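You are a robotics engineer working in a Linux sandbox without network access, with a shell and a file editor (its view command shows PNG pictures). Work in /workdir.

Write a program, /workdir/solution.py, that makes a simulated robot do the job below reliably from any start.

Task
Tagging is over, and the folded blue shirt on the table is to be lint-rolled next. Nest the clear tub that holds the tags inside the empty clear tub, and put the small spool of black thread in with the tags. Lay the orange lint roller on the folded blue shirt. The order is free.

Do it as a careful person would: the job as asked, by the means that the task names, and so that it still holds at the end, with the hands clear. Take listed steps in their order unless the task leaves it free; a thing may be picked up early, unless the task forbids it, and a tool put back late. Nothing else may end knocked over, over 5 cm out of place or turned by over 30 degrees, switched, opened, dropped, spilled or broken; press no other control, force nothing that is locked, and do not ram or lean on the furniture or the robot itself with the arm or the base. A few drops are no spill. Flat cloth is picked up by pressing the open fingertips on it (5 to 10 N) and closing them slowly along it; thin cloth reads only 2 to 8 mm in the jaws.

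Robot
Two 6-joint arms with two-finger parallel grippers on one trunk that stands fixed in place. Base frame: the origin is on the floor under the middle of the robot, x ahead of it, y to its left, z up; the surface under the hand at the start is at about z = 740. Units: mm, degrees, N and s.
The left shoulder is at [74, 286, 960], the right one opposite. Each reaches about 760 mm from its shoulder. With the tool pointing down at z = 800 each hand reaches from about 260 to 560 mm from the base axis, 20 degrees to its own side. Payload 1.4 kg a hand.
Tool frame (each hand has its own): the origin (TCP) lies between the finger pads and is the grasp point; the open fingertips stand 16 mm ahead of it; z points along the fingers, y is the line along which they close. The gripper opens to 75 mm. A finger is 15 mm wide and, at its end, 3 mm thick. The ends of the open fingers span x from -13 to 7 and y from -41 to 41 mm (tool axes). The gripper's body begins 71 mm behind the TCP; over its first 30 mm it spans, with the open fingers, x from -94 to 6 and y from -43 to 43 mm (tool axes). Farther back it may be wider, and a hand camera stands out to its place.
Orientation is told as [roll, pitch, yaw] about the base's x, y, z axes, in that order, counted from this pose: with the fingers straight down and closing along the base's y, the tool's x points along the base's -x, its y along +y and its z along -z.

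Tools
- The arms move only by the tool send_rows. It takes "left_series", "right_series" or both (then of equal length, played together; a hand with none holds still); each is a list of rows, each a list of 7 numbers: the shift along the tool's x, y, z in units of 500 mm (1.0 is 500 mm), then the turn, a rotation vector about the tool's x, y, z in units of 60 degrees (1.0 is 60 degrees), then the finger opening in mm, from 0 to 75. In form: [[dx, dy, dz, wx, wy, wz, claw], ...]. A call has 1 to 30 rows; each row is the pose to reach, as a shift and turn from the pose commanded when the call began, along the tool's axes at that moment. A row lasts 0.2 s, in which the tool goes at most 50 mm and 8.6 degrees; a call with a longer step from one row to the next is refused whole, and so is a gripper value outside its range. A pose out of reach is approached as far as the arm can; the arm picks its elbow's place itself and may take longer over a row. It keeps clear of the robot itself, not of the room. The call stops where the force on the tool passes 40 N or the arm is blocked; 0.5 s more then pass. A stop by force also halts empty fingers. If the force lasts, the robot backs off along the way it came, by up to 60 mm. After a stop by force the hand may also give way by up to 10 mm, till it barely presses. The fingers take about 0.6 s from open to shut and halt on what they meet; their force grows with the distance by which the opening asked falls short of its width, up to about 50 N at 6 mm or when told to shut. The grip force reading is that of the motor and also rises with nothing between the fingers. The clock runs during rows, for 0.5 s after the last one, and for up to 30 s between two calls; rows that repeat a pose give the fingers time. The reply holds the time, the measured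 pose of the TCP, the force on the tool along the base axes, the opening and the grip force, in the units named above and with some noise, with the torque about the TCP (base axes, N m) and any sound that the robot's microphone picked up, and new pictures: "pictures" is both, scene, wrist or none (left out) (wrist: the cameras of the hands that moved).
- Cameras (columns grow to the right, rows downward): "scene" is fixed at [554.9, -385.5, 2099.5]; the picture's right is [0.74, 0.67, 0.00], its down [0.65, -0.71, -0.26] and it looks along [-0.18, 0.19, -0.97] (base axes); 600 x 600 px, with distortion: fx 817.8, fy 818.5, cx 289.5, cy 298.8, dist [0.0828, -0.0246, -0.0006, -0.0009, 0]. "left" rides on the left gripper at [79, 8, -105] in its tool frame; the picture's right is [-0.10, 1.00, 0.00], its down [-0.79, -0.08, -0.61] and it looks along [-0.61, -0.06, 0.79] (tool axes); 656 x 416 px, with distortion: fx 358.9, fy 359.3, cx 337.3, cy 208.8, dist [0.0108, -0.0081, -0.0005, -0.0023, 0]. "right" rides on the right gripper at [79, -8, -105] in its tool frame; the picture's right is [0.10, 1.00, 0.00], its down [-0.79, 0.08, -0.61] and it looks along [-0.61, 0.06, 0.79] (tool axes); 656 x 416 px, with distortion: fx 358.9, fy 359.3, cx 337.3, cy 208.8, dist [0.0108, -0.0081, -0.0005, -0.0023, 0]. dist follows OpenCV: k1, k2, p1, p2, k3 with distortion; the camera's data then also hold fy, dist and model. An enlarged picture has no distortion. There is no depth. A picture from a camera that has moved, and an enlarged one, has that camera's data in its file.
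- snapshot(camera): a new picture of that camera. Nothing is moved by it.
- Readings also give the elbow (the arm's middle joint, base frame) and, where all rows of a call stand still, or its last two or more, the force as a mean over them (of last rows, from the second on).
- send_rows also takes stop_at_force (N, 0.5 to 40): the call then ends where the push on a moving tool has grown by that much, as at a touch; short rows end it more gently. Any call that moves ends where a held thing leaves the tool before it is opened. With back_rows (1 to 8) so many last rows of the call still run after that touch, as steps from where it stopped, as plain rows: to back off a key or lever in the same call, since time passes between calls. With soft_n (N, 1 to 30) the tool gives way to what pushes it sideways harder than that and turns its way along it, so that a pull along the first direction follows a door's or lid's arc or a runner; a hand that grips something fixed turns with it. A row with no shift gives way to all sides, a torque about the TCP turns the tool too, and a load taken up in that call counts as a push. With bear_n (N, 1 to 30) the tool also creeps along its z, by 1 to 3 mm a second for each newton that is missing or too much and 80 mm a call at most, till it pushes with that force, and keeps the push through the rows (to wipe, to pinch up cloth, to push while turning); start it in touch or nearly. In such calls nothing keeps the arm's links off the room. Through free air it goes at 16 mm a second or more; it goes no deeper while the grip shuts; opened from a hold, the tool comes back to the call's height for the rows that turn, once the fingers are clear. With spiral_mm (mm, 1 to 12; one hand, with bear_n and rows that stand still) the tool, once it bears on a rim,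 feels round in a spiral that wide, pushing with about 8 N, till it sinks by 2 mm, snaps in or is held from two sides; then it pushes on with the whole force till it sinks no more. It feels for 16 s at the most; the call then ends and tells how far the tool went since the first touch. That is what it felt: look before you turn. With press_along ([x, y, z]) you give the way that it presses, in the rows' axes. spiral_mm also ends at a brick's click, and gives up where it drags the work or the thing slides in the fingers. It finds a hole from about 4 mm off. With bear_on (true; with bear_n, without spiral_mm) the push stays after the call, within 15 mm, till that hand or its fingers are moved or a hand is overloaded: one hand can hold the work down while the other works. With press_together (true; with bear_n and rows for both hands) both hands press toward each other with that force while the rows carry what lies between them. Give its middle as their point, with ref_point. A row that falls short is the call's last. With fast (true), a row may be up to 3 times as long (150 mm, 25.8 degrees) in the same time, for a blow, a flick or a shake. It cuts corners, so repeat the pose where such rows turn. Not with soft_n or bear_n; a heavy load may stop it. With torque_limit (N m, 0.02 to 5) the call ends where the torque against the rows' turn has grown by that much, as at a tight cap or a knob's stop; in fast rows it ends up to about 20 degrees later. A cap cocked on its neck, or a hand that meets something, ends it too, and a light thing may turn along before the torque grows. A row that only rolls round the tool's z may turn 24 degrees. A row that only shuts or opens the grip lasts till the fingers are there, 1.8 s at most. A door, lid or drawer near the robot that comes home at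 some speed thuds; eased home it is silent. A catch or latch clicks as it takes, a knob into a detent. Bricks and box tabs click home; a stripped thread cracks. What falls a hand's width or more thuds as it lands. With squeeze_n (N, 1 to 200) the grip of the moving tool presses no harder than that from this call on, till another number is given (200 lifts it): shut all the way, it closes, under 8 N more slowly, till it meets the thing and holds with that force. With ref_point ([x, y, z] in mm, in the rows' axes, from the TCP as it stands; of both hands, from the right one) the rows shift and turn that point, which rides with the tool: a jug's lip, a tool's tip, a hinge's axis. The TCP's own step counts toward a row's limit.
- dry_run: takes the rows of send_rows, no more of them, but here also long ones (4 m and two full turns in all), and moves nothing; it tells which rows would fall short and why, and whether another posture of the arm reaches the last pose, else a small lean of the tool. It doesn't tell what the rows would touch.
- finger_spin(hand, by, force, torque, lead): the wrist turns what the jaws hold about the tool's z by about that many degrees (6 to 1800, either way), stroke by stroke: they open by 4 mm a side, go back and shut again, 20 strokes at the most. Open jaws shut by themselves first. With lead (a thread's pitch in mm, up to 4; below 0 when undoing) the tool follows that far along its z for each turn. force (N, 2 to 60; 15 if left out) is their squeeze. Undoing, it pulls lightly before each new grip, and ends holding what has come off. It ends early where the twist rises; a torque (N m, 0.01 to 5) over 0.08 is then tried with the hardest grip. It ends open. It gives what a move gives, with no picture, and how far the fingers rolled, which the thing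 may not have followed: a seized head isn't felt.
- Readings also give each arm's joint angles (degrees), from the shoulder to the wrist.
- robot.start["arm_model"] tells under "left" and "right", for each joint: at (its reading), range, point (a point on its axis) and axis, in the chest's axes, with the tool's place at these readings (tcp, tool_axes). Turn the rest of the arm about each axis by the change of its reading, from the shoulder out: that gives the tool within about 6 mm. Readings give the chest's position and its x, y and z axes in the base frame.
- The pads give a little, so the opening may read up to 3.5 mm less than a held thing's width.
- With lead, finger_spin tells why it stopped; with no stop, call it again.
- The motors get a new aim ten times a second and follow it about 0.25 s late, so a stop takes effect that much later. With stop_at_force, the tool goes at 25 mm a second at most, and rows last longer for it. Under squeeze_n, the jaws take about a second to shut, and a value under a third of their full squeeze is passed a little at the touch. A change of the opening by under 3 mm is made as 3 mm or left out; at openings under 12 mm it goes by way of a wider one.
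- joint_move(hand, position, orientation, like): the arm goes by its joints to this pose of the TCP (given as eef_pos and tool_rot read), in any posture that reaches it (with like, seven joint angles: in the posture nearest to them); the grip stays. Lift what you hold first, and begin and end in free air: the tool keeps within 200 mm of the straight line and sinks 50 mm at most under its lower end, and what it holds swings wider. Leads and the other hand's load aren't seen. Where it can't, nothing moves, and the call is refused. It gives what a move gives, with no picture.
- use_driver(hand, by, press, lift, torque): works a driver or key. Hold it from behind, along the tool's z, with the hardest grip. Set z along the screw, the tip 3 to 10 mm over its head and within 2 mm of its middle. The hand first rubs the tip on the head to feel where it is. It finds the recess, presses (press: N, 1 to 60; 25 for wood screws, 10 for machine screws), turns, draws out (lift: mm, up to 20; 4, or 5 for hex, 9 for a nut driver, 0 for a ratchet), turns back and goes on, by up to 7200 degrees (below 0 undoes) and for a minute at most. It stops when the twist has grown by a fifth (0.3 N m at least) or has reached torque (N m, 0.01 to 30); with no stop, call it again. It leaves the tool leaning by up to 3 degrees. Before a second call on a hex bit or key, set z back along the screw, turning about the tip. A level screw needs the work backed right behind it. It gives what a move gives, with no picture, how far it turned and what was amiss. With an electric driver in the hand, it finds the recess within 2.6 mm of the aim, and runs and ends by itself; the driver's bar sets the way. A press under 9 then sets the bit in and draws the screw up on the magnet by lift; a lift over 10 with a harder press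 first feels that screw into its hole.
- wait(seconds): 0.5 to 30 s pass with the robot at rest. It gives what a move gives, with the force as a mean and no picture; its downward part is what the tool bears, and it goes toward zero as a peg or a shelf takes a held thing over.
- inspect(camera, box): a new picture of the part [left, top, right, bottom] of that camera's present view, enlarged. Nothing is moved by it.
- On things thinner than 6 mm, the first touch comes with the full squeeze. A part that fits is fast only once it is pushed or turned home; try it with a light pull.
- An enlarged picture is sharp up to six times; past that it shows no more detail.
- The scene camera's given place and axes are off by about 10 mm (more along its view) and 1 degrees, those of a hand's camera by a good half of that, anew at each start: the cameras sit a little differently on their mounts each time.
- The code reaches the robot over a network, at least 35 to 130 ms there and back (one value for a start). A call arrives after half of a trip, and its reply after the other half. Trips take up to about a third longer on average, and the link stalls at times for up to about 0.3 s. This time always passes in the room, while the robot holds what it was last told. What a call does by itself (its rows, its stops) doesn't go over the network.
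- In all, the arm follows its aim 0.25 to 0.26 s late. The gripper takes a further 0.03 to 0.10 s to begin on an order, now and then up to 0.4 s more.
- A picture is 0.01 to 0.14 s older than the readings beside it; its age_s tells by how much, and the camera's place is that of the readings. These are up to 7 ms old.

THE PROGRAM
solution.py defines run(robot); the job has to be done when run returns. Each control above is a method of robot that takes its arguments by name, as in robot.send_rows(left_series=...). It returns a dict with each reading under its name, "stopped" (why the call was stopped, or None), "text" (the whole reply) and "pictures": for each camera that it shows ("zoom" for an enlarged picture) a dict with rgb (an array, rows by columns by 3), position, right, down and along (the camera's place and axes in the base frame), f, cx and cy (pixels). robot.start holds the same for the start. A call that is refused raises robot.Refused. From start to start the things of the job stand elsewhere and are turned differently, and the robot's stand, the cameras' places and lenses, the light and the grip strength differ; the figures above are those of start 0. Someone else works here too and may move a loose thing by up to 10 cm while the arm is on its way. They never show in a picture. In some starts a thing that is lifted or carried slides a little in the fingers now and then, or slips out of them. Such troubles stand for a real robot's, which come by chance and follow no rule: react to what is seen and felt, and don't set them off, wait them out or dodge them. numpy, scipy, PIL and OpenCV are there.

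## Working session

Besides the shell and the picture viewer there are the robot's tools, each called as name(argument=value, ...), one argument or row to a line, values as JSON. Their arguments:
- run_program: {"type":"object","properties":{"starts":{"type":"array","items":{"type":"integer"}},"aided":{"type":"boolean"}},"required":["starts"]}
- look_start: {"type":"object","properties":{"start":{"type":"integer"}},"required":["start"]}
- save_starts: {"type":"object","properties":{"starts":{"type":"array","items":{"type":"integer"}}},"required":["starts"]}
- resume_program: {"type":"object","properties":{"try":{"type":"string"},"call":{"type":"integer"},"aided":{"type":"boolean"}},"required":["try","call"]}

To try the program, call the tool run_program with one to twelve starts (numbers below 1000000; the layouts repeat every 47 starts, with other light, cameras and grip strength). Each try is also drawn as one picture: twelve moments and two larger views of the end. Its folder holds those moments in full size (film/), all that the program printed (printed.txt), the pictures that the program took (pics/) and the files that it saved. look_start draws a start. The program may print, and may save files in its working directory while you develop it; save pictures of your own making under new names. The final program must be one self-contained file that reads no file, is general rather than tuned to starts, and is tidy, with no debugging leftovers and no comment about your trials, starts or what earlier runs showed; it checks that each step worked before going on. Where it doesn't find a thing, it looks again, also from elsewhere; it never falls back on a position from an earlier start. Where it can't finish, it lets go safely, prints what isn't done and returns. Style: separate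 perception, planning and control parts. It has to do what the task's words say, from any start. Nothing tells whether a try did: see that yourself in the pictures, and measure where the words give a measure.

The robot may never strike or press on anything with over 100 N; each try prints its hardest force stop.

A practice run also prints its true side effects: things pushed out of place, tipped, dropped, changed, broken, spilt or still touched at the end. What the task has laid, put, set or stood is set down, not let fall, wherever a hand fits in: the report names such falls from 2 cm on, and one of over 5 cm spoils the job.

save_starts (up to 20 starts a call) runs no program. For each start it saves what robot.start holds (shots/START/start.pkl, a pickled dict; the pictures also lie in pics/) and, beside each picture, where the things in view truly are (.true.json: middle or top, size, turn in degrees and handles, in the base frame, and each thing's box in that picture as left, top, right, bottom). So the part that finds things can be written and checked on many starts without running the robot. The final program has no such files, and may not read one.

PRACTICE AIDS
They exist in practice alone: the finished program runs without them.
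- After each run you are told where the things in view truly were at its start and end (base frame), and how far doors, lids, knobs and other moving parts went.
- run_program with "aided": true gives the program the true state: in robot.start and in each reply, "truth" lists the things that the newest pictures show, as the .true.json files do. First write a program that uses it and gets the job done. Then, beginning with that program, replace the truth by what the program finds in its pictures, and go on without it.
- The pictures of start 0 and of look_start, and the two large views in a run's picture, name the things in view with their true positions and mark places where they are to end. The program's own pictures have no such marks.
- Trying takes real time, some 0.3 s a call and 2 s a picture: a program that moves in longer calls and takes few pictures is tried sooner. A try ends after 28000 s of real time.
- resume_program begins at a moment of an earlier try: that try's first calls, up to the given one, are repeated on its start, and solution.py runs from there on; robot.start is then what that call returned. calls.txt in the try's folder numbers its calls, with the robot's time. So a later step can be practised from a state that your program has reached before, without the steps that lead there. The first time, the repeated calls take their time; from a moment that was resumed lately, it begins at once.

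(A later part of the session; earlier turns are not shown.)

```bash
cd /workdir && cat parts/70_job.py
```

```text
# ======================================================================================
# Control: moving one thing
# ======================================================================================

@dataclass(frozen=True)
class Step:
    words: str
    thing: str
    target: str
    goals: object       # from the layout to the poses the thing may end in, each with a cost
    test: object        # from the layout to whether the step is done

    def can_be_judged(self, layout):
        return self.thing in layout and self.target in layout

    def is_done(self, layout):
        return self.can_be_judged(layout) and self.test(layout)


STEPS = (Step("put the spool in with the tags", "spool", "tag tub", spool_goals, spool_is_with_tags),
         Step("nest the tag tub in the empty tub", "tag tub", "empty tub", tub_goals, tubs_are_nested),
         Step("lay the lint roller on the shirt", "roller", "shirt", roller_goals, roller_is_on_shirt))
SQUEEZE = {"spool": 20.0, "tag tub": 35.0, "empty tub": 35.0, "roller": 200.0}


def attempt(action, *arguments):
    """Runs the action; tells whether it went through without trouble."""
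    try:
        action(*arguments)
    except Trouble as trouble:
        print(f"Trouble: {trouble}.")
        note("TROUBLE", str(trouble))
        return False
    return True


class Move:
    """One try at a step: fetch the thing, carry it, set it down, and leave the hand empty and parked."""

    def __init__(self, job, step, thing):
        self.job, self.step, self.thing, self.layout = job, step, thing, job.layout
        self.arm = self.plan = self.start = self.grasp = None
        self.relay = self.holding = self.low = False

    def _planner(self, **options):
        target = None if self.relay else self.step.target
        return Planner(self.job.calibration, self.layout, self.thing, target, **options)

    def _bare_table(self, room):
        return self.job.scene.bare_table(room, transform(self.start, BODIES[self.thing]))

    def _table_goals(self):
        target = self.layout[self.step.target]
        middle = target.middle() if isinstance(target, Shirt) else target[:2, 3]
        return table_goals(self.thing, self.start, middle, self._bare_table(14.0))

    def _plans(self):
        """Direct plans first; then plans that rest the thing where a direct plan exists."""
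        self.relay = False
        direct, goals = self._planner(), self.step.goals(self.layout)
        yield from direct.plans(self.start, goals)
        self.relay = True
        for plan in itertools.islice(self._planner().plans(self.start, self._table_goals()), 30):
            if next(direct.plans(plan.goal, goals), None):
                yield plan

    def _look(self):
        """A tub in the fingers hides too much of the table for the arm to learn from the view."""
        hidden = "tub" in self.thing and self.arm.opening == 0.0
        return self.arm.look(None if hidden else self.job.scene.table, bodies_of(self.layout))

    def _is_in_place(self, views, name):
        """Whether the first view that shows the thing has it where the layout does; if not, the layout is mended."""
        before = self.layout[name]
        for view in views:
            pose = confirm(view, name, self.layout)
            if pose is not None:
                self.layout[name] = pose
                return True
            found = find_things(view, grid_around(before, 260.0), [name], {} if "tub" in name else self.layout)
            if name in found and gap_between(found[name], before)[0] < 140.0:
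                if name == "tag tub" and "spool" in self.layout and spool_is_with_tags(self.layout):
                    found.update(find_spool(view, grid_around(found[name], 120.0), found[name]))
                note("moved", name, found[name][:3, 3] - before[:3, 3])
                self.layout.update(found)
                return False
        if not self.job.doubt_is_settled(name):
            raise Trouble(f"the {name} isn't seen where it was")
        return True

    def _tool(self):
        """The tool's pose for the planned grasp of the thing as it lies."""
        return self.layout[self.thing] @ self.plan.grasp.tool

    def _choose(self):
        """Takes the best plan that hasn't failed before, and its arm."""
        self.start = self.layout[self.thing]
        self.plan = next((plan for plan in self._plans() if not self.job.has_failed(plan)), None)
        if self.plan is None:
            self.job.failed_plans.clear()
            raise Trouble(f"no arm has a way to move the {self.thing}")
        note("plan", self.thing, self.plan.hand, type(self).__name__, self.relay, self.plan.cost, self.plan.grasp.width, "tilt", np.degrees(np.arccos(min(1, -self._tool()[2, 2]))), self._tool()[:3, 3], self.plan.goal[:3, 3], [pose[2, 3].round() for pose in self.plan.path[::3]])
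        if self.arm is not self.job.arms[self.plan.hand]:
            self._leave()
            self.arm = self.job.arms[self.plan.hand]

    def _hover(self, pose):
        """Swings the hand to above its grasp of the thing at that pose."""
        self.arm.swing_to(self._planner().hover(self.plan.hand, pose @ self.plan.grasp.tool))

    def _can_be_followed(self):
        start, end = self._tool(), self.plan.goal @ self.plan.grasp.tool
        path = self.plan.path[::1 + len(self.plan.path) // 20] + self.plan.path[-1:]
        return self.arm.can_follow([stand_off(start), start, *path, end, stand_off(end)])

    def _line_up(self):
        """Goes to the stand-off, by sight; tells whether the thing still lies where the plan has it."""
        self.low = True
        for _ in range(3):
            self.arm.follow([stand_off(self._tool())], 25.0)
            if not self._is_in_place([self._look()], self.thing):
                return False
            if is_near(self.arm.pose(), stand_off(self._tool()), 7.0, 3.0):
                break
        return True

    def _approach(self):
        """Brings the open hand just before the thing, planning anew whenever that has been moved."""
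        for _ in range(10):
            self._rise()
            self._choose()
            if not attempt(self._hover, self.start):
                self.job.failed_plans.append(self.plan)
                continue
            view = self._look()
            if not self.arm.is_calibrated():
                self.job.calibrate(self.arm)
            elif self._is_in_place([view], self.thing):
                if not self._can_be_followed():
                    self.job.failed_plans.append(self.plan)
                elif self._line_up():
                    return
        raise Trouble(f"the hand doesn't get to the {self.thing}")

    def _check_grip(self):
        note("gap", self.arm.gap(), self.arm.reply[self.arm.hand + "_ft_force"])
        if not self.grasp.holds_at(self.arm.gap()):
            raise Trouble(f"the {self.thing} isn't in the fingers")

    def _take(self):
        self.start, self.grasp = self.layout[self.thing], self.plan.grasp
        self.arm.set_fingers(self.grasp.opening())
        for back, step, within in ((35.0, 18.0, 4.0), (0.0, 12.0, 2.0)):
            aim = drawn_back(self._tool(), back)
            self.arm.move_to(aim, step, within)
            x, y, ahead = transform(inverse(self.arm.pose()), aim[:3, 3])
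            if ahead > 6.0 or np.hypot(x, y) > 10.0:
                raise Trouble(f"something holds the hand off the {self.thing}")
        self.arm.set_fingers(0.0, squeeze_n=SQUEEZE[self.thing])
        self._check_grip()
        if self.arm.gap() > self.grasp.width + self.grasp.slack:
            raise Trouble(f"the fingers have caught more than they should of the {self.thing}")
        self.holding = True

    def _load(self):
        """The pose of the thing in the fingers."""
        return self.arm.pose() @ inverse(self.grasp.tool)

    def _measure_load(self, view):
        """A small thing is taken to sit in the fingers as planned."""

    def _check_lift(self):
        """For a small thing the opening tells all."""

    def _look_at_load(self):
        self.layout[self.thing] = self._load()
        view = self._look()
        self._measure_load(view)
        self.layout[self.thing] = self._load()
        block_body(view, transform(self._load(), BODIES[self.thing]))
        return view

    def _deliver(self, goals):
        """Carries the thing to above the best of the goals; gives that goal and the tool's pose over it."""
        for margin, grasp in itertools.product((1.5, -10.0), (self.grasp, self.plan.grasp)):
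            planner = self._planner(least_margin=margin)
            plan = planner.delivery(self.arm.hand, grasp, self.arm.pose() @ inverse(grasp.tool), planner.free(goals))
            if plan is not None:
                self.grasp = grasp
                self.arm.follow(plan.path, 26.0)
                self._check_grip()
                return plan.goal, plan.path[-1]
        raise Trouble(f"the arm has no way on with the {self.thing}")

    def _glance_at(self, name):
        view = self.job.scene.glance(self.layout[name])
        block_body(view, transform(self._load(), BODIES[self.thing]))
        note("look", "scene", view=view)
        return view

    def _views_of_target(self, tool, view):
        """Views of the target tub: from beside the tool's pose over it, then from back where the load came from."""
        target = self.step.target
        rim = transform(self.layout[target], Tub.EDGES.points)
        way = self._planner().lookout(self.arm.hand, self.grasp, tool, view, tool @ inverse(self.arm.mount()), rim)
        note("lookout", way and way[-1][:3, 3] - tool[:3, 3])
        if way and self.arm.can_follow(way):
            self.arm.follow(way, 26.0)
        yield self._look_at_load()
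        yield self._glance_at(target)
        self._deliver([(self.start, 0.0)])
        yield self._glance_at(target)

    def _carry(self, view):
        """Brings the load, which the view shows, over its goal, following a tub that has been moved; gives the goal."""
        target = self.step.target
        if self.relay or target == "shirt":
            return self._deliver([(self.plan.goal, 0.0)] if self.relay else self.step.goals(self.layout))[0]
        for _ in range(3):
            goal, tool = self._deliver(self.step.goals(self.layout))
            goal_in_target = inverse(self.layout[target]) @ goal
            if self._is_in_place(self._views_of_target(tool, view), target):
                others = [(pose, cost + 5.0) for pose, cost in self.step.goals(self.layout)]
                return self._deliver([(self.layout[target] @ goal_in_target, 0.0)] + others)[0]
        raise Trouble(f"the {target} doesn't stay in place")

    def _lower_to(self, goal):
        tool = goal @ self.grasp.tool
        self.arm.move_to(raised(tool, min(self.arm.pose()[2, 3] - tool[2, 3], 42.0)), 16.0, 2.5)
        for _ in range(2):
            self.arm.follow([raised(tool, -2.0)], 9.0)
            note("down", step_between(tool, self.arm.pose())[:3], self.arm.gap(), self.arm.reply[self.arm.hand + "_ft_force"])
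            if self.arm.pose()[2, 3] < tool[2, 3] + 2.0:
                break

    def _set_down(self, goal):
        self._lower_to(goal)
        self.holding = False

    def _transport(self):
        self.arm.follow([raised(self._tool(), 32.0)], 12.0)
        self._check_grip()
        view = self._look_at_load()
        self._check_lift()
        self._set_down(self._carry(view))

    def _rise(self):
        """Draws the hand back along its fingers and up into free air."""
        if self.low:
            tool = self.arm.pose()
            self.arm.follow([stand_off(tool)], 16.0)
            hover = self._planner().hover(self.arm.hand, tool)
            self.arm.opening = WIDE_OPEN
            self.arm.follow([raised(stand_off(tool), 20.0) if hover is None else hover], 30.0)
            self.low = False

    def _put_aside(self):
        """Sets down what the hand still holds: where it came from, or else on bare table."""
        self.relay = True
        goals = [(self.start, 0.0)] + [(pose, cost + 5.0) for pose, cost in self._table_goals()]
        self._set_down(self._deliver(goals)[0])

    def _lower_in_place(self):
        self.arm.lower(transform(self._load(), BODIES[self.thing])[:, 2].min() - TABLE_Z)

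    def _let_go(self):
        for action in (self._put_aside, self._lower_in_place):
            if self.holding and self.grasp.holds_at(self.arm.gap()):
                attempt(action)
        if self.low and self.arm.opening == 0.0:
            self.layout[self.thing] = self._load()
            attempt(self.arm.set_fingers, max(self.grasp.opening(), min(self.arm.gap() + 15.0, WIDE_OPEN)))

    def _leave(self):
        if self.arm is not None:
            for action in (self._rise, self.arm.park):
                attempt(action)

    def run(self):
        try:
            self._approach()
            self._take()
            self._transport()
        except Trouble:
            self.job.failed_plans += [self.plan] if self.plan else []
            raise
        finally:
            self._let_go()
            self._leave()


class Nesting(Move):
    """A tub is large enough for its slant in the fingers to matter, and may catch on the other's rim."""

    def __init__(self, job, step, thing):
        super().__init__(job, step, thing)
        self.scouts = set()

    def _choose(self):
        """Each arm first looks at the goal with its hand empty, to learn its own error there."""
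        super()._choose()
        if not self.relay and self.arm not in self.scouts and gap_between(self.start, self.plan.goal)[0] > 100.0:
            self.scouts.add(self.arm)
            if attempt(self._hover, self.plan.goal):
                view = self._look()
                if self.arm.is_calibrated():
                    self._is_in_place([view], self.step.target)
                self._choose()

    def _measure_load(self, view):
        """Mends the grasp by what the view shows of the tub; tells whether it shows it well."""
        fit = Tub.fit_held(view, self._load(), self.arm.pose())
        change = inverse(self.plan.grasp.tool) @ inverse(fit.pose) @ self.arm.pose()  # dev
        note("held", change[:3, 3], np.degrees(turn_vector(change[:3, :3])), fit.share, fit.in_view)
        if fit.share > 0.36:
            self.grasp = Grasp(inverse(fit.pose) @ self.arm.pose(), self.grasp.width)
        return fit.share > 0.36

    def _check_lift(self):
        """A tub that has swung far in the fingers at once is put back before it falls."""
        if not is_near(self.grasp.tool, self.plan.grasp.tool, 20.0, 18.0):
            self.grasp = self.plan.grasp
            super()._set_down(self.start)
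            raise Trouble(f"the {self.thing} hangs badly in the fingers")

    def _is_seated(self, goal):
        note("seated", step_between(goal, self._load())[:3], np.degrees(tilt_of(self._load())))
        return self._load()[2, 3] < goal[2, 3] + 4.5 and tilt_of(self._load()) < rad(5.0)

    def _set_down(self, goal):
        for tries_left in () if self.relay else (2, 1, 0):
            self._look_at_load()
            self._lower_to(goal)
            if (self._measure_load(self._look()) or not tries_left) and self._is_seated(goal):
                self.holding = False
                return
            self.arm.follow([raised(self.arm.pose(), 45.0)], 12.0)
            self._check_grip()
            self.grasp = self.plan.grasp
            view = self._look_at_load()
            if not tries_left:
                raise Trouble(f"the {self.thing} doesn't go into its seat")
            goal = self._carry(view)
        super()._set_down(goal)


class Slide(Move):
    """Draws a thing along the table, out from under the robot's platform."""

    def _planner(self, **options):
        return SlidePlanner(self.job.calibration, self.layout, self.thing, None, **options)

    def _plans(self):
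        planner, home = self._planner(), self.job.homes.setdefault(self.thing, self.start)
        return planner.plans(self.start, nearby_goals(self.thing, home, planner.platform, self._bare_table(0.0)))

    def _transport(self):
        """The thing lags in the fingers, so the last bit is slid by sight."""
        self.holding = False
        self.arm.follow(self.plan.path, 10.0)
        for _ in range(3):
            self._check_grip()
            self.layout[self.thing] = self._load()
            pose = confirm(self._look(), self.thing, self.layout)
            if pose is None or is_near(pose, self.plan.goal, 2.0, 1.5):
                break
            self.arm.move_to(self.plan.goal @ inverse(pose) @ self.arm.pose(), 6.0, 2.0)


# ======================================================================================
# Control: the job
# ======================================================================================

class Job:
    """Surveys the table, makes a move that is still needed, and surveys again till all is seen to be done."""

    TRIES = 6

    def __init__(self, robot):
        self.robot = robot
        self.calibration = Calibration({hand: Kinematics(robot.start, hand) for hand in HANDS})
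        self.arms = {hand: Arm(robot, hand, self.calibration) for hand in HANDS}
        self.scene = SceneCamera(robot)
        self.layout, self.doubted, self.homes, self.failed_plans = {}, {}, {}, []

    def has_failed(self, plan):
        return any(plan.hand == failed.hand and is_near(plan.path[0], failed.path[0], 10.0, 7.0)
                   for failed in self.failed_plans)

    def doubt_is_settled(self, name):
        """Whether a hand failed to see the thing here before, and a survey has shown it here again since."""
        before, self.doubted[name] = self.doubted.get(name), self.layout[name]
        return before is not None and gap_between(before, self.layout[name])[0] < 8.0

    def _views_from_above(self, arm):
        """Views from poses that together cover the table on the arm's side."""
        is_bare = self.scene.bare_table(0.0)
        for bearing, distance in itertools.product(rad([-10, -45, 25]), (260.0, 400.0)):
            yaw = arm.side * bearing
            position = np.append(arm.kinematics.base + distance * np.array([np.cos(yaw), np.sin(yaw)]), 930.0)
            pose = self.calibration.base() @ tool_pose(position, yaw)
            if is_bare(pose[:3, 3] + lattice((120, 20), (120, 20), (0, 1))).mean() > 0.25 and attempt(arm.swing_to, pose):
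                yield arm.look(self.scene.table, bodies_of(self.layout))

    def calibrate(self, arm):
        if not any(arm.is_calibrated() for _ in self._views_from_above(arm)):
            raise Trouble(f"the {arm.hand} hand's camera finds no part of the table that it knows")

    def _missing(self):
        return [name for name in THINGS if name not in self.layout]

    def _search_with(self, arm):
        views = self._views_from_above(arm)
        while self._missing() and (view := next(views, None)):
            area = grid_around(shifted(view.pose, 180.0 * unit(view.pose[:3, 2] * [1, 1, 0])), 300.0)
            self.layout.update(find_things(view, area, self._missing(), self.layout))
        attempt(arm.park)

    def survey(self):
        """Finds the things anew: with the scene camera, twice if need be, and then with the hands' cameras."""
        for arm in self.arms.values():
            attempt(arm.park)
        before, self.layout = self.layout, self.scene.survey(self.layout)
        if self.scene.base is not None and self.calibration.seen_base is None:
            self.calibration.anchor(self.scene.base)
        for hand, arm in self.arms.items():
            if not before and not arm.is_calibrated():
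                arm.place(View(self.robot.start["pictures"][hand]), self.robot.start, self.scene.table, bodies_of(self.layout))
        if self._missing():
            self.layout = {**self.layout, **self.scene.survey(before)}
        for hand in reversed(HANDS):
            self._search_with(self.arms[hand])
        note("layout", {name: pose.middle() if name == "shirt" else (inverse(self.calibration.base()) @ pose)[:3, 3] for name, pose in self.layout.items()}, [step.is_done(self.layout) for step in STEPS], view=self.scene.view, layout=self.layout)

    def undone(self):
        return [step for step in STEPS if not step.is_done(self.layout)]

    def _next_move(self, step):
        for name in (step.thing, step.target):
            if name in BODIES and Planner(self.calibration, self.layout, name, None).is_caught(self.layout[name]):
                return Slide(self, step, name)
        return (Nesting if step.thing == "tag tub" else Move)(self, step, step.thing)

    def run(self):
        tries = dict.fromkeys(STEPS, 0)
        while True:
            self.survey()
            steps = [step for step in self.undone() if step.can_be_judged(self.layout) and tries[step] < self.TRIES]
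            if not steps:
                return
            step = min(steps, key=lambda step: tries[step] // 3)
            tries[step] += 1
            attempt(self._next_move(step).run)


def run(robot):
    job = Job(robot)
    try:
        job.run()
    except robot.Refused as refusal:
        print(f"The robot refused a call: {refusal}")
    for step in job.undone():
        print(f"Not done, or not seen to be done: {step.words}.")
    if not job.undone():
        print("The job is done.")
```

```bash
cd /workdir && cat parts/00_head.py parts/10_camera.py parts/20_map.py
```

```text
"""Nest the tag tub in the empty tub, put the spool in with the tags, lay the lint roller on the shirt.

Units are mm, radians and N unless a name says otherwise. Poses are 4 x 4 matrices.
"""
import copy
import itertools
from dataclasses import dataclass

import cv2
import numpy as np
from scipy.ndimage import maximum_filter1d
from scipy.optimize import differential_evolution
from scipy.spatial.transform import Rotation

TABLE_Z = 740.0
HANDS = ("left", "right")
THINGS = ("tag tub", "empty tub", "spool", "roller", "shirt")
UP = np.array([0.0, 0.0, 1.0])
FINGERS_DOWN = np.diag([-1.0, 1.0, -1.0])
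rad = np.radians


# ======================================================================================
# Geometry
# ======================================================================================

def make_pose(rotation=np.eye(3), position=(0.0, 0.0, 0.0)):
    pose = np.eye(4)
    pose[:3, :3] = rotation
    pose[:3, 3] = position
    return pose


def turn(vector):
    return Rotation.from_rotvec(vector).as_matrix()


def turn_vector(rotation):
    return Rotation.from_matrix(rotation).as_rotvec()


def flat_pose(x, y, yaw, z=TABLE_Z):
    return make_pose(turn([0.0, 0.0, yaw]), (x, y, z))


def inverse(pose):
    return make_pose(pose[:3, :3].T, -pose[:3, :3].T @ pose[:3, 3])


def transform(pose, points):
    return np.asarray(points, float) @ pose[:3, :3].T + pose[:3, 3]


def placed(poses, points):
    """The points as carried by each of the poses."""
    poses = np.asarray(poses)
    return points @ poses[:, :3, :3].transpose(0, 2, 1) + poses[:, None, :3, 3]


def shifted(pose, shift):
    return make_pose(pose[:3, :3], pose[:3, 3] + shift)


def raised(pose, height):
    return shifted(pose, height * UP)


def drawn_back(poses, distance):
    return poses @ make_pose(position=(0.0, 0.0, -distance))


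def stepped(poses, steps):
    """Each pose after a shift and a turn about its own origin, both in base axes."""
    moved = np.array(poses, float)
    moved[..., :3, :3] = turn(steps[..., 3:]) @ moved[..., :3, :3]
    moved[..., :3, 3] += steps[..., :3]
    return moved


def step_between(start, end):
    return np.concatenate([end[:3, 3] - start[:3, 3], turn_vector(end[:3, :3] @ start[:3, :3].T)])


def angles_to(poses, pose):
    return np.arccos(np.clip((np.sum(poses[:, :3, :3] * pose[:3, :3], axis=(1, 2)) - 1) / 2, -1.0, 1.0))


def yaw_of(pose):
    return np.arctan2(pose[1, 0], pose[0, 0])


def tilt_of(pose):
    return np.arccos(np.clip(pose[2, 2], -1.0, 1.0))


def levelled(pose, z=TABLE_Z):
    return flat_pose(pose[0, 3], pose[1, 3], yaw_of(pose), z)


def gap_between(a, b):
    """Distance and angle from one pose to another."""
    return (np.linalg.norm(a[:3, 3] - b[:3, 3]),
            np.linalg.norm(turn_vector(a[:3, :3].T @ b[:3, :3])))


def is_near(a, b, distance, degrees):
    return bool(np.all(np.less(gap_between(a, b), (distance, rad(degrees)))))


def blend(a, b, share):
    rotation = a[:3, :3] @ turn(share * turn_vector(a[:3, :3].T @ b[:3, :3]))
    return make_pose(rotation, a[:3, 3] + share * (b[:3, 3] - a[:3, 3]))


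def legs(start, end, longest, widest):
    """Poses after `start` up to `end`, in even steps of at most that length and turn."""
    distance, angle = gap_between(start, end)
    count = int(np.ceil(max(distance / longest, angle / widest, 1e-3)))
    return [blend(start, end, (k + 1) / count) for k in range(count)]


def unit(vectors):
    vectors = np.asarray(vectors, float)
    return vectors / np.maximum(np.linalg.norm(vectors, axis=-1, keepdims=True), 1e-9)


def wrap(angle, period=2 * np.pi):
    return (angle + period / 2) % period - period / 2


def read_tool_pose(reply, hand):
    rotation = Rotation.from_euler("xyz", reply[hand + "_tool_rot"], degrees=True).as_matrix()
    return make_pose(rotation @ FINGERS_DOWN, reply[hand + "_eef_pos"])


# ======================================================================================
# Perception: pictures
# ======================================================================================

class View:
    """A picture with the lens and the pose of the camera that took it."""

    def __init__(self, picture):
        self.rgb = np.asarray(picture["rgb"])
        self.height, self.width = self.rgb.shape[:2]
        self.focal = np.array([picture["f"], picture.get("fy", picture["f"])], float)
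        self.centre = np.array([picture["cx"], picture["cy"]], float)
        self.dist = np.array(picture.get("dist", np.zeros(5)), float)
        axes = np.array([picture["right"], picture["down"], picture["along"]], float).T
        self.read_pose = make_pose(Rotation.from_matrix(axes).as_matrix(), picture["position"])
        self.pose = self.read_pose
        self.blocked = np.zeros((self.height, self.width), np.uint8)
        self.log_rgb = np.log(self.rgb.astype(np.float32) + 8.0)

    def pixels(self, local):
        """Pixels of points given in the camera's own axes."""
        depth = np.maximum(local[..., 2], 1e-3)
        x, y = np.clip(local[..., 0] / depth, -1.6, 1.6), np.clip(local[..., 1] / depth, -1.6, 1.6)
        k1, k2, p1, p2, k3 = self.dist
        r2 = np.minimum(x * x + y * y, 1.6)
        gain = 1 + r2 * (k1 + r2 * (k2 + r2 * k3))
        u = x * gain + 2 * p1 * x * y + p2 * (r2 + 2 * x * x)
        v = y * gain + 2 * p2 * x * y + p1 * (r2 + 2 * y * y)
        return np.stack([u, v], axis=-1) * self.focal + self.centre

    def project(self, points, pose=None):
        return self.pixels(transform(inverse(self.pose if pose is None else pose), points))

    def rays(self, pixels):
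        """Directions, in the camera's own axes, that these pixels look along."""
        pixels = np.asarray(pixels, float)
        flat = (pixels - self.centre) / self.focal
        for _ in range(6):
            local = np.concatenate([flat, np.ones_like(flat[..., :1])], axis=-1)
            flat = flat + (pixels - self.pixels(local)) / self.focal
        return np.concatenate([flat, np.ones_like(flat[..., :1])], axis=-1)

    def on_level(self, pixels, z):
        rays = self.rays(pixels) @ self.pose[:3, :3].T
        return self.pose[:3, 3] + rays * ((z - self.pose[2, 3]) / np.minimum(rays[..., 2:], -1e-3))

    def pixels_per_mm(self, points):
        return self.focal[0] / np.maximum(transform(inverse(self.pose), points)[..., 2], 1.0)

    def sees(self, pixels, border=2):
        u, v = pixels[..., 0], pixels[..., 1]
        inside = (u > border) & (v > border) & (u < self.width - 1 - border) & (v < self.height - 1 - border)
        return inside & (sample(self.blocked, pixels) == 0)

    def in_frame(self, frame):
        """The same view, with its pose told in that frame."""
        view = copy.copy(self)
        view.pose = inverse(frame) @ self.pose
        return view

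    def balanced(self, cast):
        self.log_rgb = self.log_rgb - np.asarray(cast, np.float32)
        return self

    def whiteness(self):
        """Blue over red: high on white and clear plastic, low on wood, and little changed by shade."""
        return self.log_rgb[..., 2] - self.log_rgb[..., 0]

    def lightness(self):
        return self.log_rgb[..., :2].mean(axis=2)

    def paleness(self):
        """The weakest colour channel: high only on white."""
        return self.log_rgb.min(axis=2)

    def redness(self):
        return np.ascontiguousarray(self.log_rgb[..., 0])

    def blueness(self):
        """Clear plastic raises this over any background but white."""
        return np.ascontiguousarray(self.log_rgb[..., 2])


def stitch(pictures):
    """One large view from enlarged parts of the same camera's picture."""
    parts = [View(picture) for picture in pictures]
    focal = np.mean([part.focal[0] for part in parts])
    spans = np.array([part.rays([[0, 0], [part.width - 1, part.height - 1]])[:, :2] * focal for part in parts])
    low, high = np.floor(spans[:, 0].min(axis=0)), np.ceil(spans[:, 1].max(axis=0))
    size = tuple(int(value) for value in high - low + 1)
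    total, weights = np.zeros(size[::-1] + (3,), np.float32), np.zeros(size[::-1], np.float32)
    for part in parts:
        scale = focal / part.focal[0]
        warp = np.hstack([scale * np.eye(2), (-scale * part.centre - low)[:, None]])
        inside = np.pad(np.ones((part.height - 4, part.width - 4), np.uint8), 2)
        weight = cv2.warpAffine(cv2.distanceTransform(inside, cv2.DIST_L1, 3), warp, size)
        total += weight[..., None] * cv2.warpAffine(part.rgb.astype(np.float32), warp, size, flags=cv2.INTER_CUBIC)
        weights += weight
    rgb = np.clip(total / np.maximum(weights, 1e-6)[..., None], 0, 255).astype(np.uint8)
    whole = View(dict(pictures[0], rgb=rgb, f=focal, cx=-low[0], cy=-low[1]))
    whole.blocked[weights < 0.5] = 1
    return whole


def sample(image, pixels):
    shape = pixels.shape[:-1]
    flat = np.asarray(pixels, np.float32).reshape(-1, 2)
    count = len(flat)
    flat = np.concatenate([flat, np.zeros((-count % 512 or 512, 2), np.float32)]).reshape(-1, 512, 2)
    values = cv2.remap(image, flat, None, cv2.INTER_LINEAR, borderMode=cv2.BORDER_REPLICATE)
    return values.reshape((-1,) + image.shape[2:])[:count].reshape(shape + image.shape[2:])


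def blur(image, sigma):
    return cv2.GaussianBlur(image, (0, 0), sigma) if sigma > 0.3 else image


def masked_blur(image, mask, sigma):
    weight = mask.astype(np.float32)
    return blur(image * weight, sigma) / np.maximum(blur(weight, sigma), 1e-3)


def disc(radius):
    size = 2 * int(round(radius)) + 1
    return cv2.getStructuringElement(cv2.MORPH_ELLIPSE, (size, size))


class Grid:
    """A level raster over the table: columns run along x, rows along y."""

    def __init__(self, low, high, step):
        self.low, self.step = np.asarray(low, float), step
        self.columns, self.rows = np.ceil((np.asarray(high) - self.low) / step).astype(int)

    def points(self, z):
        x, y = np.meshgrid(np.arange(self.columns), np.arange(self.rows))
        return np.stack([x * self.step + self.low[0], y * self.step + self.low[1], np.full(x.shape, z)], axis=-1)

    def cells(self, points):
        return (np.asarray(points)[..., :2] - self.low) / self.step

    def place(self, cells):
        return np.asarray(cells) * self.step + self.low

    def render(self, view, image, z):
        """The image as seen from straight above on the level z, and where the view shows that level."""
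        pixels = view.project(self.points(z))
        return sample(image, pixels), view.sees(pixels)


# ======================================================================================
# Perception: the table's grain as a map that tells where a hand camera truly is
# ======================================================================================

WOOD = np.array([5.15, 4.93, 4.47])     # the table's log colour under neutral light
WOOD_WHITENESS = -0.42                  # wood stays below this


def colour_cast(view):
    """What to take off a camera's log colours so that the table, the warmest large area in view, gets its own."""
    colours = blur(view.log_rgb, 1.0)[::3, ::3][view.blocked[::3, ::3] == 0]
    colours = colours[colours[:, 0] > 4.0]
    white = colours[:, 2] - colours[:, 0]
    usual = np.percentile(white, 15)
    for _ in range(5):
        usual = np.median(white[np.abs(white - usual) < 0.15])
    wood = colours[np.abs(white - usual) < 0.15]
    return np.median(wood[:, 0]) + np.median(wood - wood[:, :1], axis=0) - WOOD


def wood_mask(view, hidden=()):
    """Where the picture shows wood, apart from what the bodies with the points in `hidden` cover."""
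    covered = np.zeros_like(view.blocked)
    for body in hidden:
        fill_hull(view, covered, body)
    colour = blur(view.log_rgb, 1.0)
    white, green = colour[..., 2] - colour[..., 0], colour[..., 1] - colour[..., 0]
    wood = ((white < WOOD_WHITENESS) & (green < -0.02) & (green > 0.85 * white)).astype(np.uint8)
    wood = cv2.morphologyEx(wood, cv2.MORPH_CLOSE, disc(2))
    return (cv2.morphologyEx(wood, cv2.MORPH_OPEN, disc(2)) > 0) & ((view.blocked | cv2.dilate(covered, disc(5))) == 0)


def grain(lightness, mask, fine):
    """Detail of the size `fine` (in cells), freed of shade and brought to an even contrast."""
    detail = masked_blur(lightness, mask, fine) - masked_blur(lightness, mask, 3.5 * fine)
    contrast = np.sqrt(masked_blur(detail * detail, mask, 7 * fine) + 0.008 ** 2)
    return np.where(mask, detail / contrast, 0.0).astype(np.float32)


def table_flow(points, centre):
    """How points seen on the table shift with each of the six parts of a step of the camera."""
    rays = points - centre
    motion = np.zeros(points.shape[:-1] + (3, 6))
    motion[..., :3] = np.eye(3)
    for axis in range(3):
        motion[..., 3 + axis] = np.cross(np.eye(3)[axis], rays)
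    return motion[..., :2, :] - (rays[..., :2] / rays[..., 2:])[..., None] * motion[..., 2:, :]


class TableMap:
    """The bare table as the scene camera shows it, laid out flat."""

    LOW, HIGH = np.array([-150.0, -950.0]), np.array([1150.0, 1050.0])
    RANGE = 340.0

    def __init__(self, view, hidden):
        self.grid = Grid(self.LOW, self.HIGH, 1.0)
        scale = view.focal[0] / (view.pose[2, 3] - TABLE_Z)
        layers = np.dstack([blur(view.lightness(), 0.4 * scale), wood_mask(view, hidden).astype(np.float32)])
        layers, seen = self.grid.render(view, layers, TABLE_Z)
        self.lightness = np.ascontiguousarray(layers[..., 0])
        self.wood = seen & (layers[..., 1] > 0.99)

    def _window(self, low, high, step=1):
        low = np.clip(np.floor(low), self.LOW, self.HIGH - 20)
        high = np.clip(np.ceil(high), low + 20, self.HIGH)
        (x0, y0), (x1, y1) = (low - self.LOW).astype(int), (high - self.LOW).astype(int)
        return Grid(low, high, float(step)), np.s_[y0:y1:step, x0:x1:step]

    def _layer(self, low, high, step, fine):
        grid, window = self._window(low, high, step)
        full = np.s_[window[0].start:window[0].stop, window[1].start:window[1].stop]
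        wood = self.wood[full]
        lightness = masked_blur(self.lightness[full], wood, 0.5 * (step - 1))[::step, ::step]
        return grid, grain(lightness, wood[::step, ::step], fine), wood[::step, ::step]

    def _extent(self, view, usable):
        rows, columns = np.nonzero(usable[::8, ::8])
        points = view.on_level(8.0 * np.stack([columns, rows], axis=1), TABLE_Z)[:, :2]
        points = points[np.linalg.norm(points - view.pose[:2, 3], axis=1) < self.RANGE]
        return (points.min(axis=0), points.max(axis=0)) if len(points) > 100 else None

    def _seen_grain(self, view, usable, grid, fine):
        scale = view.focal[0] / (1.25 * (view.pose[2, 3] - TABLE_Z))
        layers = np.dstack([masked_blur(view.lightness(), usable, 0.45 * grid.step * scale),
                            usable.astype(np.float32)])
        layers, seen = grid.render(view, layers, TABLE_Z)
        near = np.linalg.norm(grid.points(0.0)[..., :2] - view.pose[:2, 3], axis=-1) < self.RANGE
        mask = seen & near & (layers[..., 1] > 0.99)
        return grain(layers[..., 0], mask, fine), mask

    def _coarse_steps(self, view, usable, extent, count=3):
        """The likeliest camera steps: those under which most patches of the picture agree with the map."""
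        size, reach, step = 24, 58, 2
        pad = (reach + size) * step
        grid, known, _ = self._layer(extent[0] - pad, extent[1] + pad, step, 0.7)
        seen, mask = self._seen_grain(view, usable, grid, 0.7)
        padded = np.pad(known, reach)
        centres, scores = [], []
        for row, column in itertools.product(range(0, grid.rows - size, 18), range(0, grid.columns - size, 18)):
            patch = np.s_[row:row + size, column:column + size]
            if mask[patch].mean() > 0.45:
                around = padded[row:row + size + 2 * reach, column:column + size + 2 * reach]
                scores.append(cv2.matchTemplate(around, seen[patch], cv2.TM_CCORR) / size ** 2)
                centres.append([*grid.place([column + size / 2, row + size / 2]), TABLE_Z])
        if len(centres) < 5:
            return []
        scores = [np.maximum(cv2.dilate(score, disc(1)), 0.0) ** 2 for score in scores]
        flow = table_flow(np.array(centres), view.pose[:3, 3]) / step
        common = flow.mean(axis=0)
        half, angles, found = 42, rad(np.arange(-8.0, 8.1, 2.0)), []
        for bend in itertools.product((-14.0, 0.0, 14.0), angles, angles, rad(np.arange(-9.0, 9.1, 1.5))):
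            offsets = np.rint((flow - common)[:, :, 2:] @ bend).astype(int).clip(half - reach, reach - half)
            total = sum(score[reach + dy - half:reach + dy + half + 1, reach + dx - half:reach + dx + half + 1]
                        for score, (dx, dy) in zip(scores, offsets))
            _, best, _, peak = cv2.minMaxLoc(total)
            found.append((best, np.array(peak) - half, np.array(bend)))
        steps, peaks = [], []
        for _, peak, bend in sorted(found, key=lambda item: -item[0]):
            if len(steps) < count and all(np.linalg.norm(peak - other) > 4 for other in peaks):
                peaks.append(peak)
                steps.append(np.concatenate([(peak - common[:, 2:] @ bend) * step, bend]))
        return steps

    def _align(self, view, usable, extent, stages):
        """Moves the view's pose till its grain lies on the map's; gives their agreement."""
        agreement = 0.0
        for step, fine, rounds in stages:
            grid, known, wood = self._layer(extent[0] - 40, extent[1] + 40, step, fine)
            slope = np.dstack(np.gradient(known, step)[::-1])
            inner = cv2.erode(wood.astype(np.uint8), disc(2)) > 0
            points = grid.points(TABLE_Z)
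            for _ in range(rounds):
                seen, mask = self._seen_grain(view, usable, grid, fine)
                both = inner & (cv2.erode(mask.astype(np.uint8), disc(2)) > 0)
                if both.sum() * step ** 2 < 5000:
                    return 0.0
                alike = masked_blur(seen * known, both, 10.0 / step)
                weight = np.clip(alike[both], 0.0, 1.0) + 0.1
                own_slope = np.dstack(np.gradient(seen, step)[::-1])[both]
                flow = table_flow(points[both], view.pose[:3, 3])
                ours, theirs = (np.einsum("ni,nij->nj", part, flow) for part in (own_slope, slope[both]))
                mean = (ours + theirs) / 2
                normal = (mean * weight[:, None]).T @ mean
                change = 1.4 * np.linalg.solve(normal + 1e-6 * np.diag(np.diag(normal)),
                                               (mean * weight[:, None]).T @ (seen - known)[both])
                view.pose = stepped(view.pose, change)
                agreement = float(np.corrcoef(seen[both], known[both])[0, 1])
                if np.abs(flow @ change).mean() < 0.04 * step:
                    break
        return agreement

    def locate(self, view, trusted, hidden):
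        """Sets the true pose of a hand camera's view, from its present pose as a guess; tells if that worked."""
        guess, usable = view.pose, wood_mask(view, hidden)
        extent = self._extent(view, usable)
        if extent is None:
            return False
        rough, exact = [(3, 1.0, 6), (2, 0.8, 8)], [(1, 1.0, 6)]
        tries = [(self._align(view, usable, extent, rough), view.pose)] if trusted else []
        if not tries or tries[0][0] < 0.55:
            view.pose = guess
            for step in self._coarse_steps(view, usable, extent):
                view.pose = stepped(guess, step)
                tries.append((self._align(view, usable, extent, rough), view.pose))
                if tries[-1][0] > 0.55:
                    break
        agreement, view.pose = max(tries, key=lambda item: item[0], default=(0.0, guess))
        self._align(view, usable, extent, exact)
        view.agreement = agreement  # dev
        if agreement > 0.6 or (agreement > 0.4 and trusted and is_near(view.pose, guess, 8.0, 1.5)):
            return True
        view.pose = guess
        return False
```

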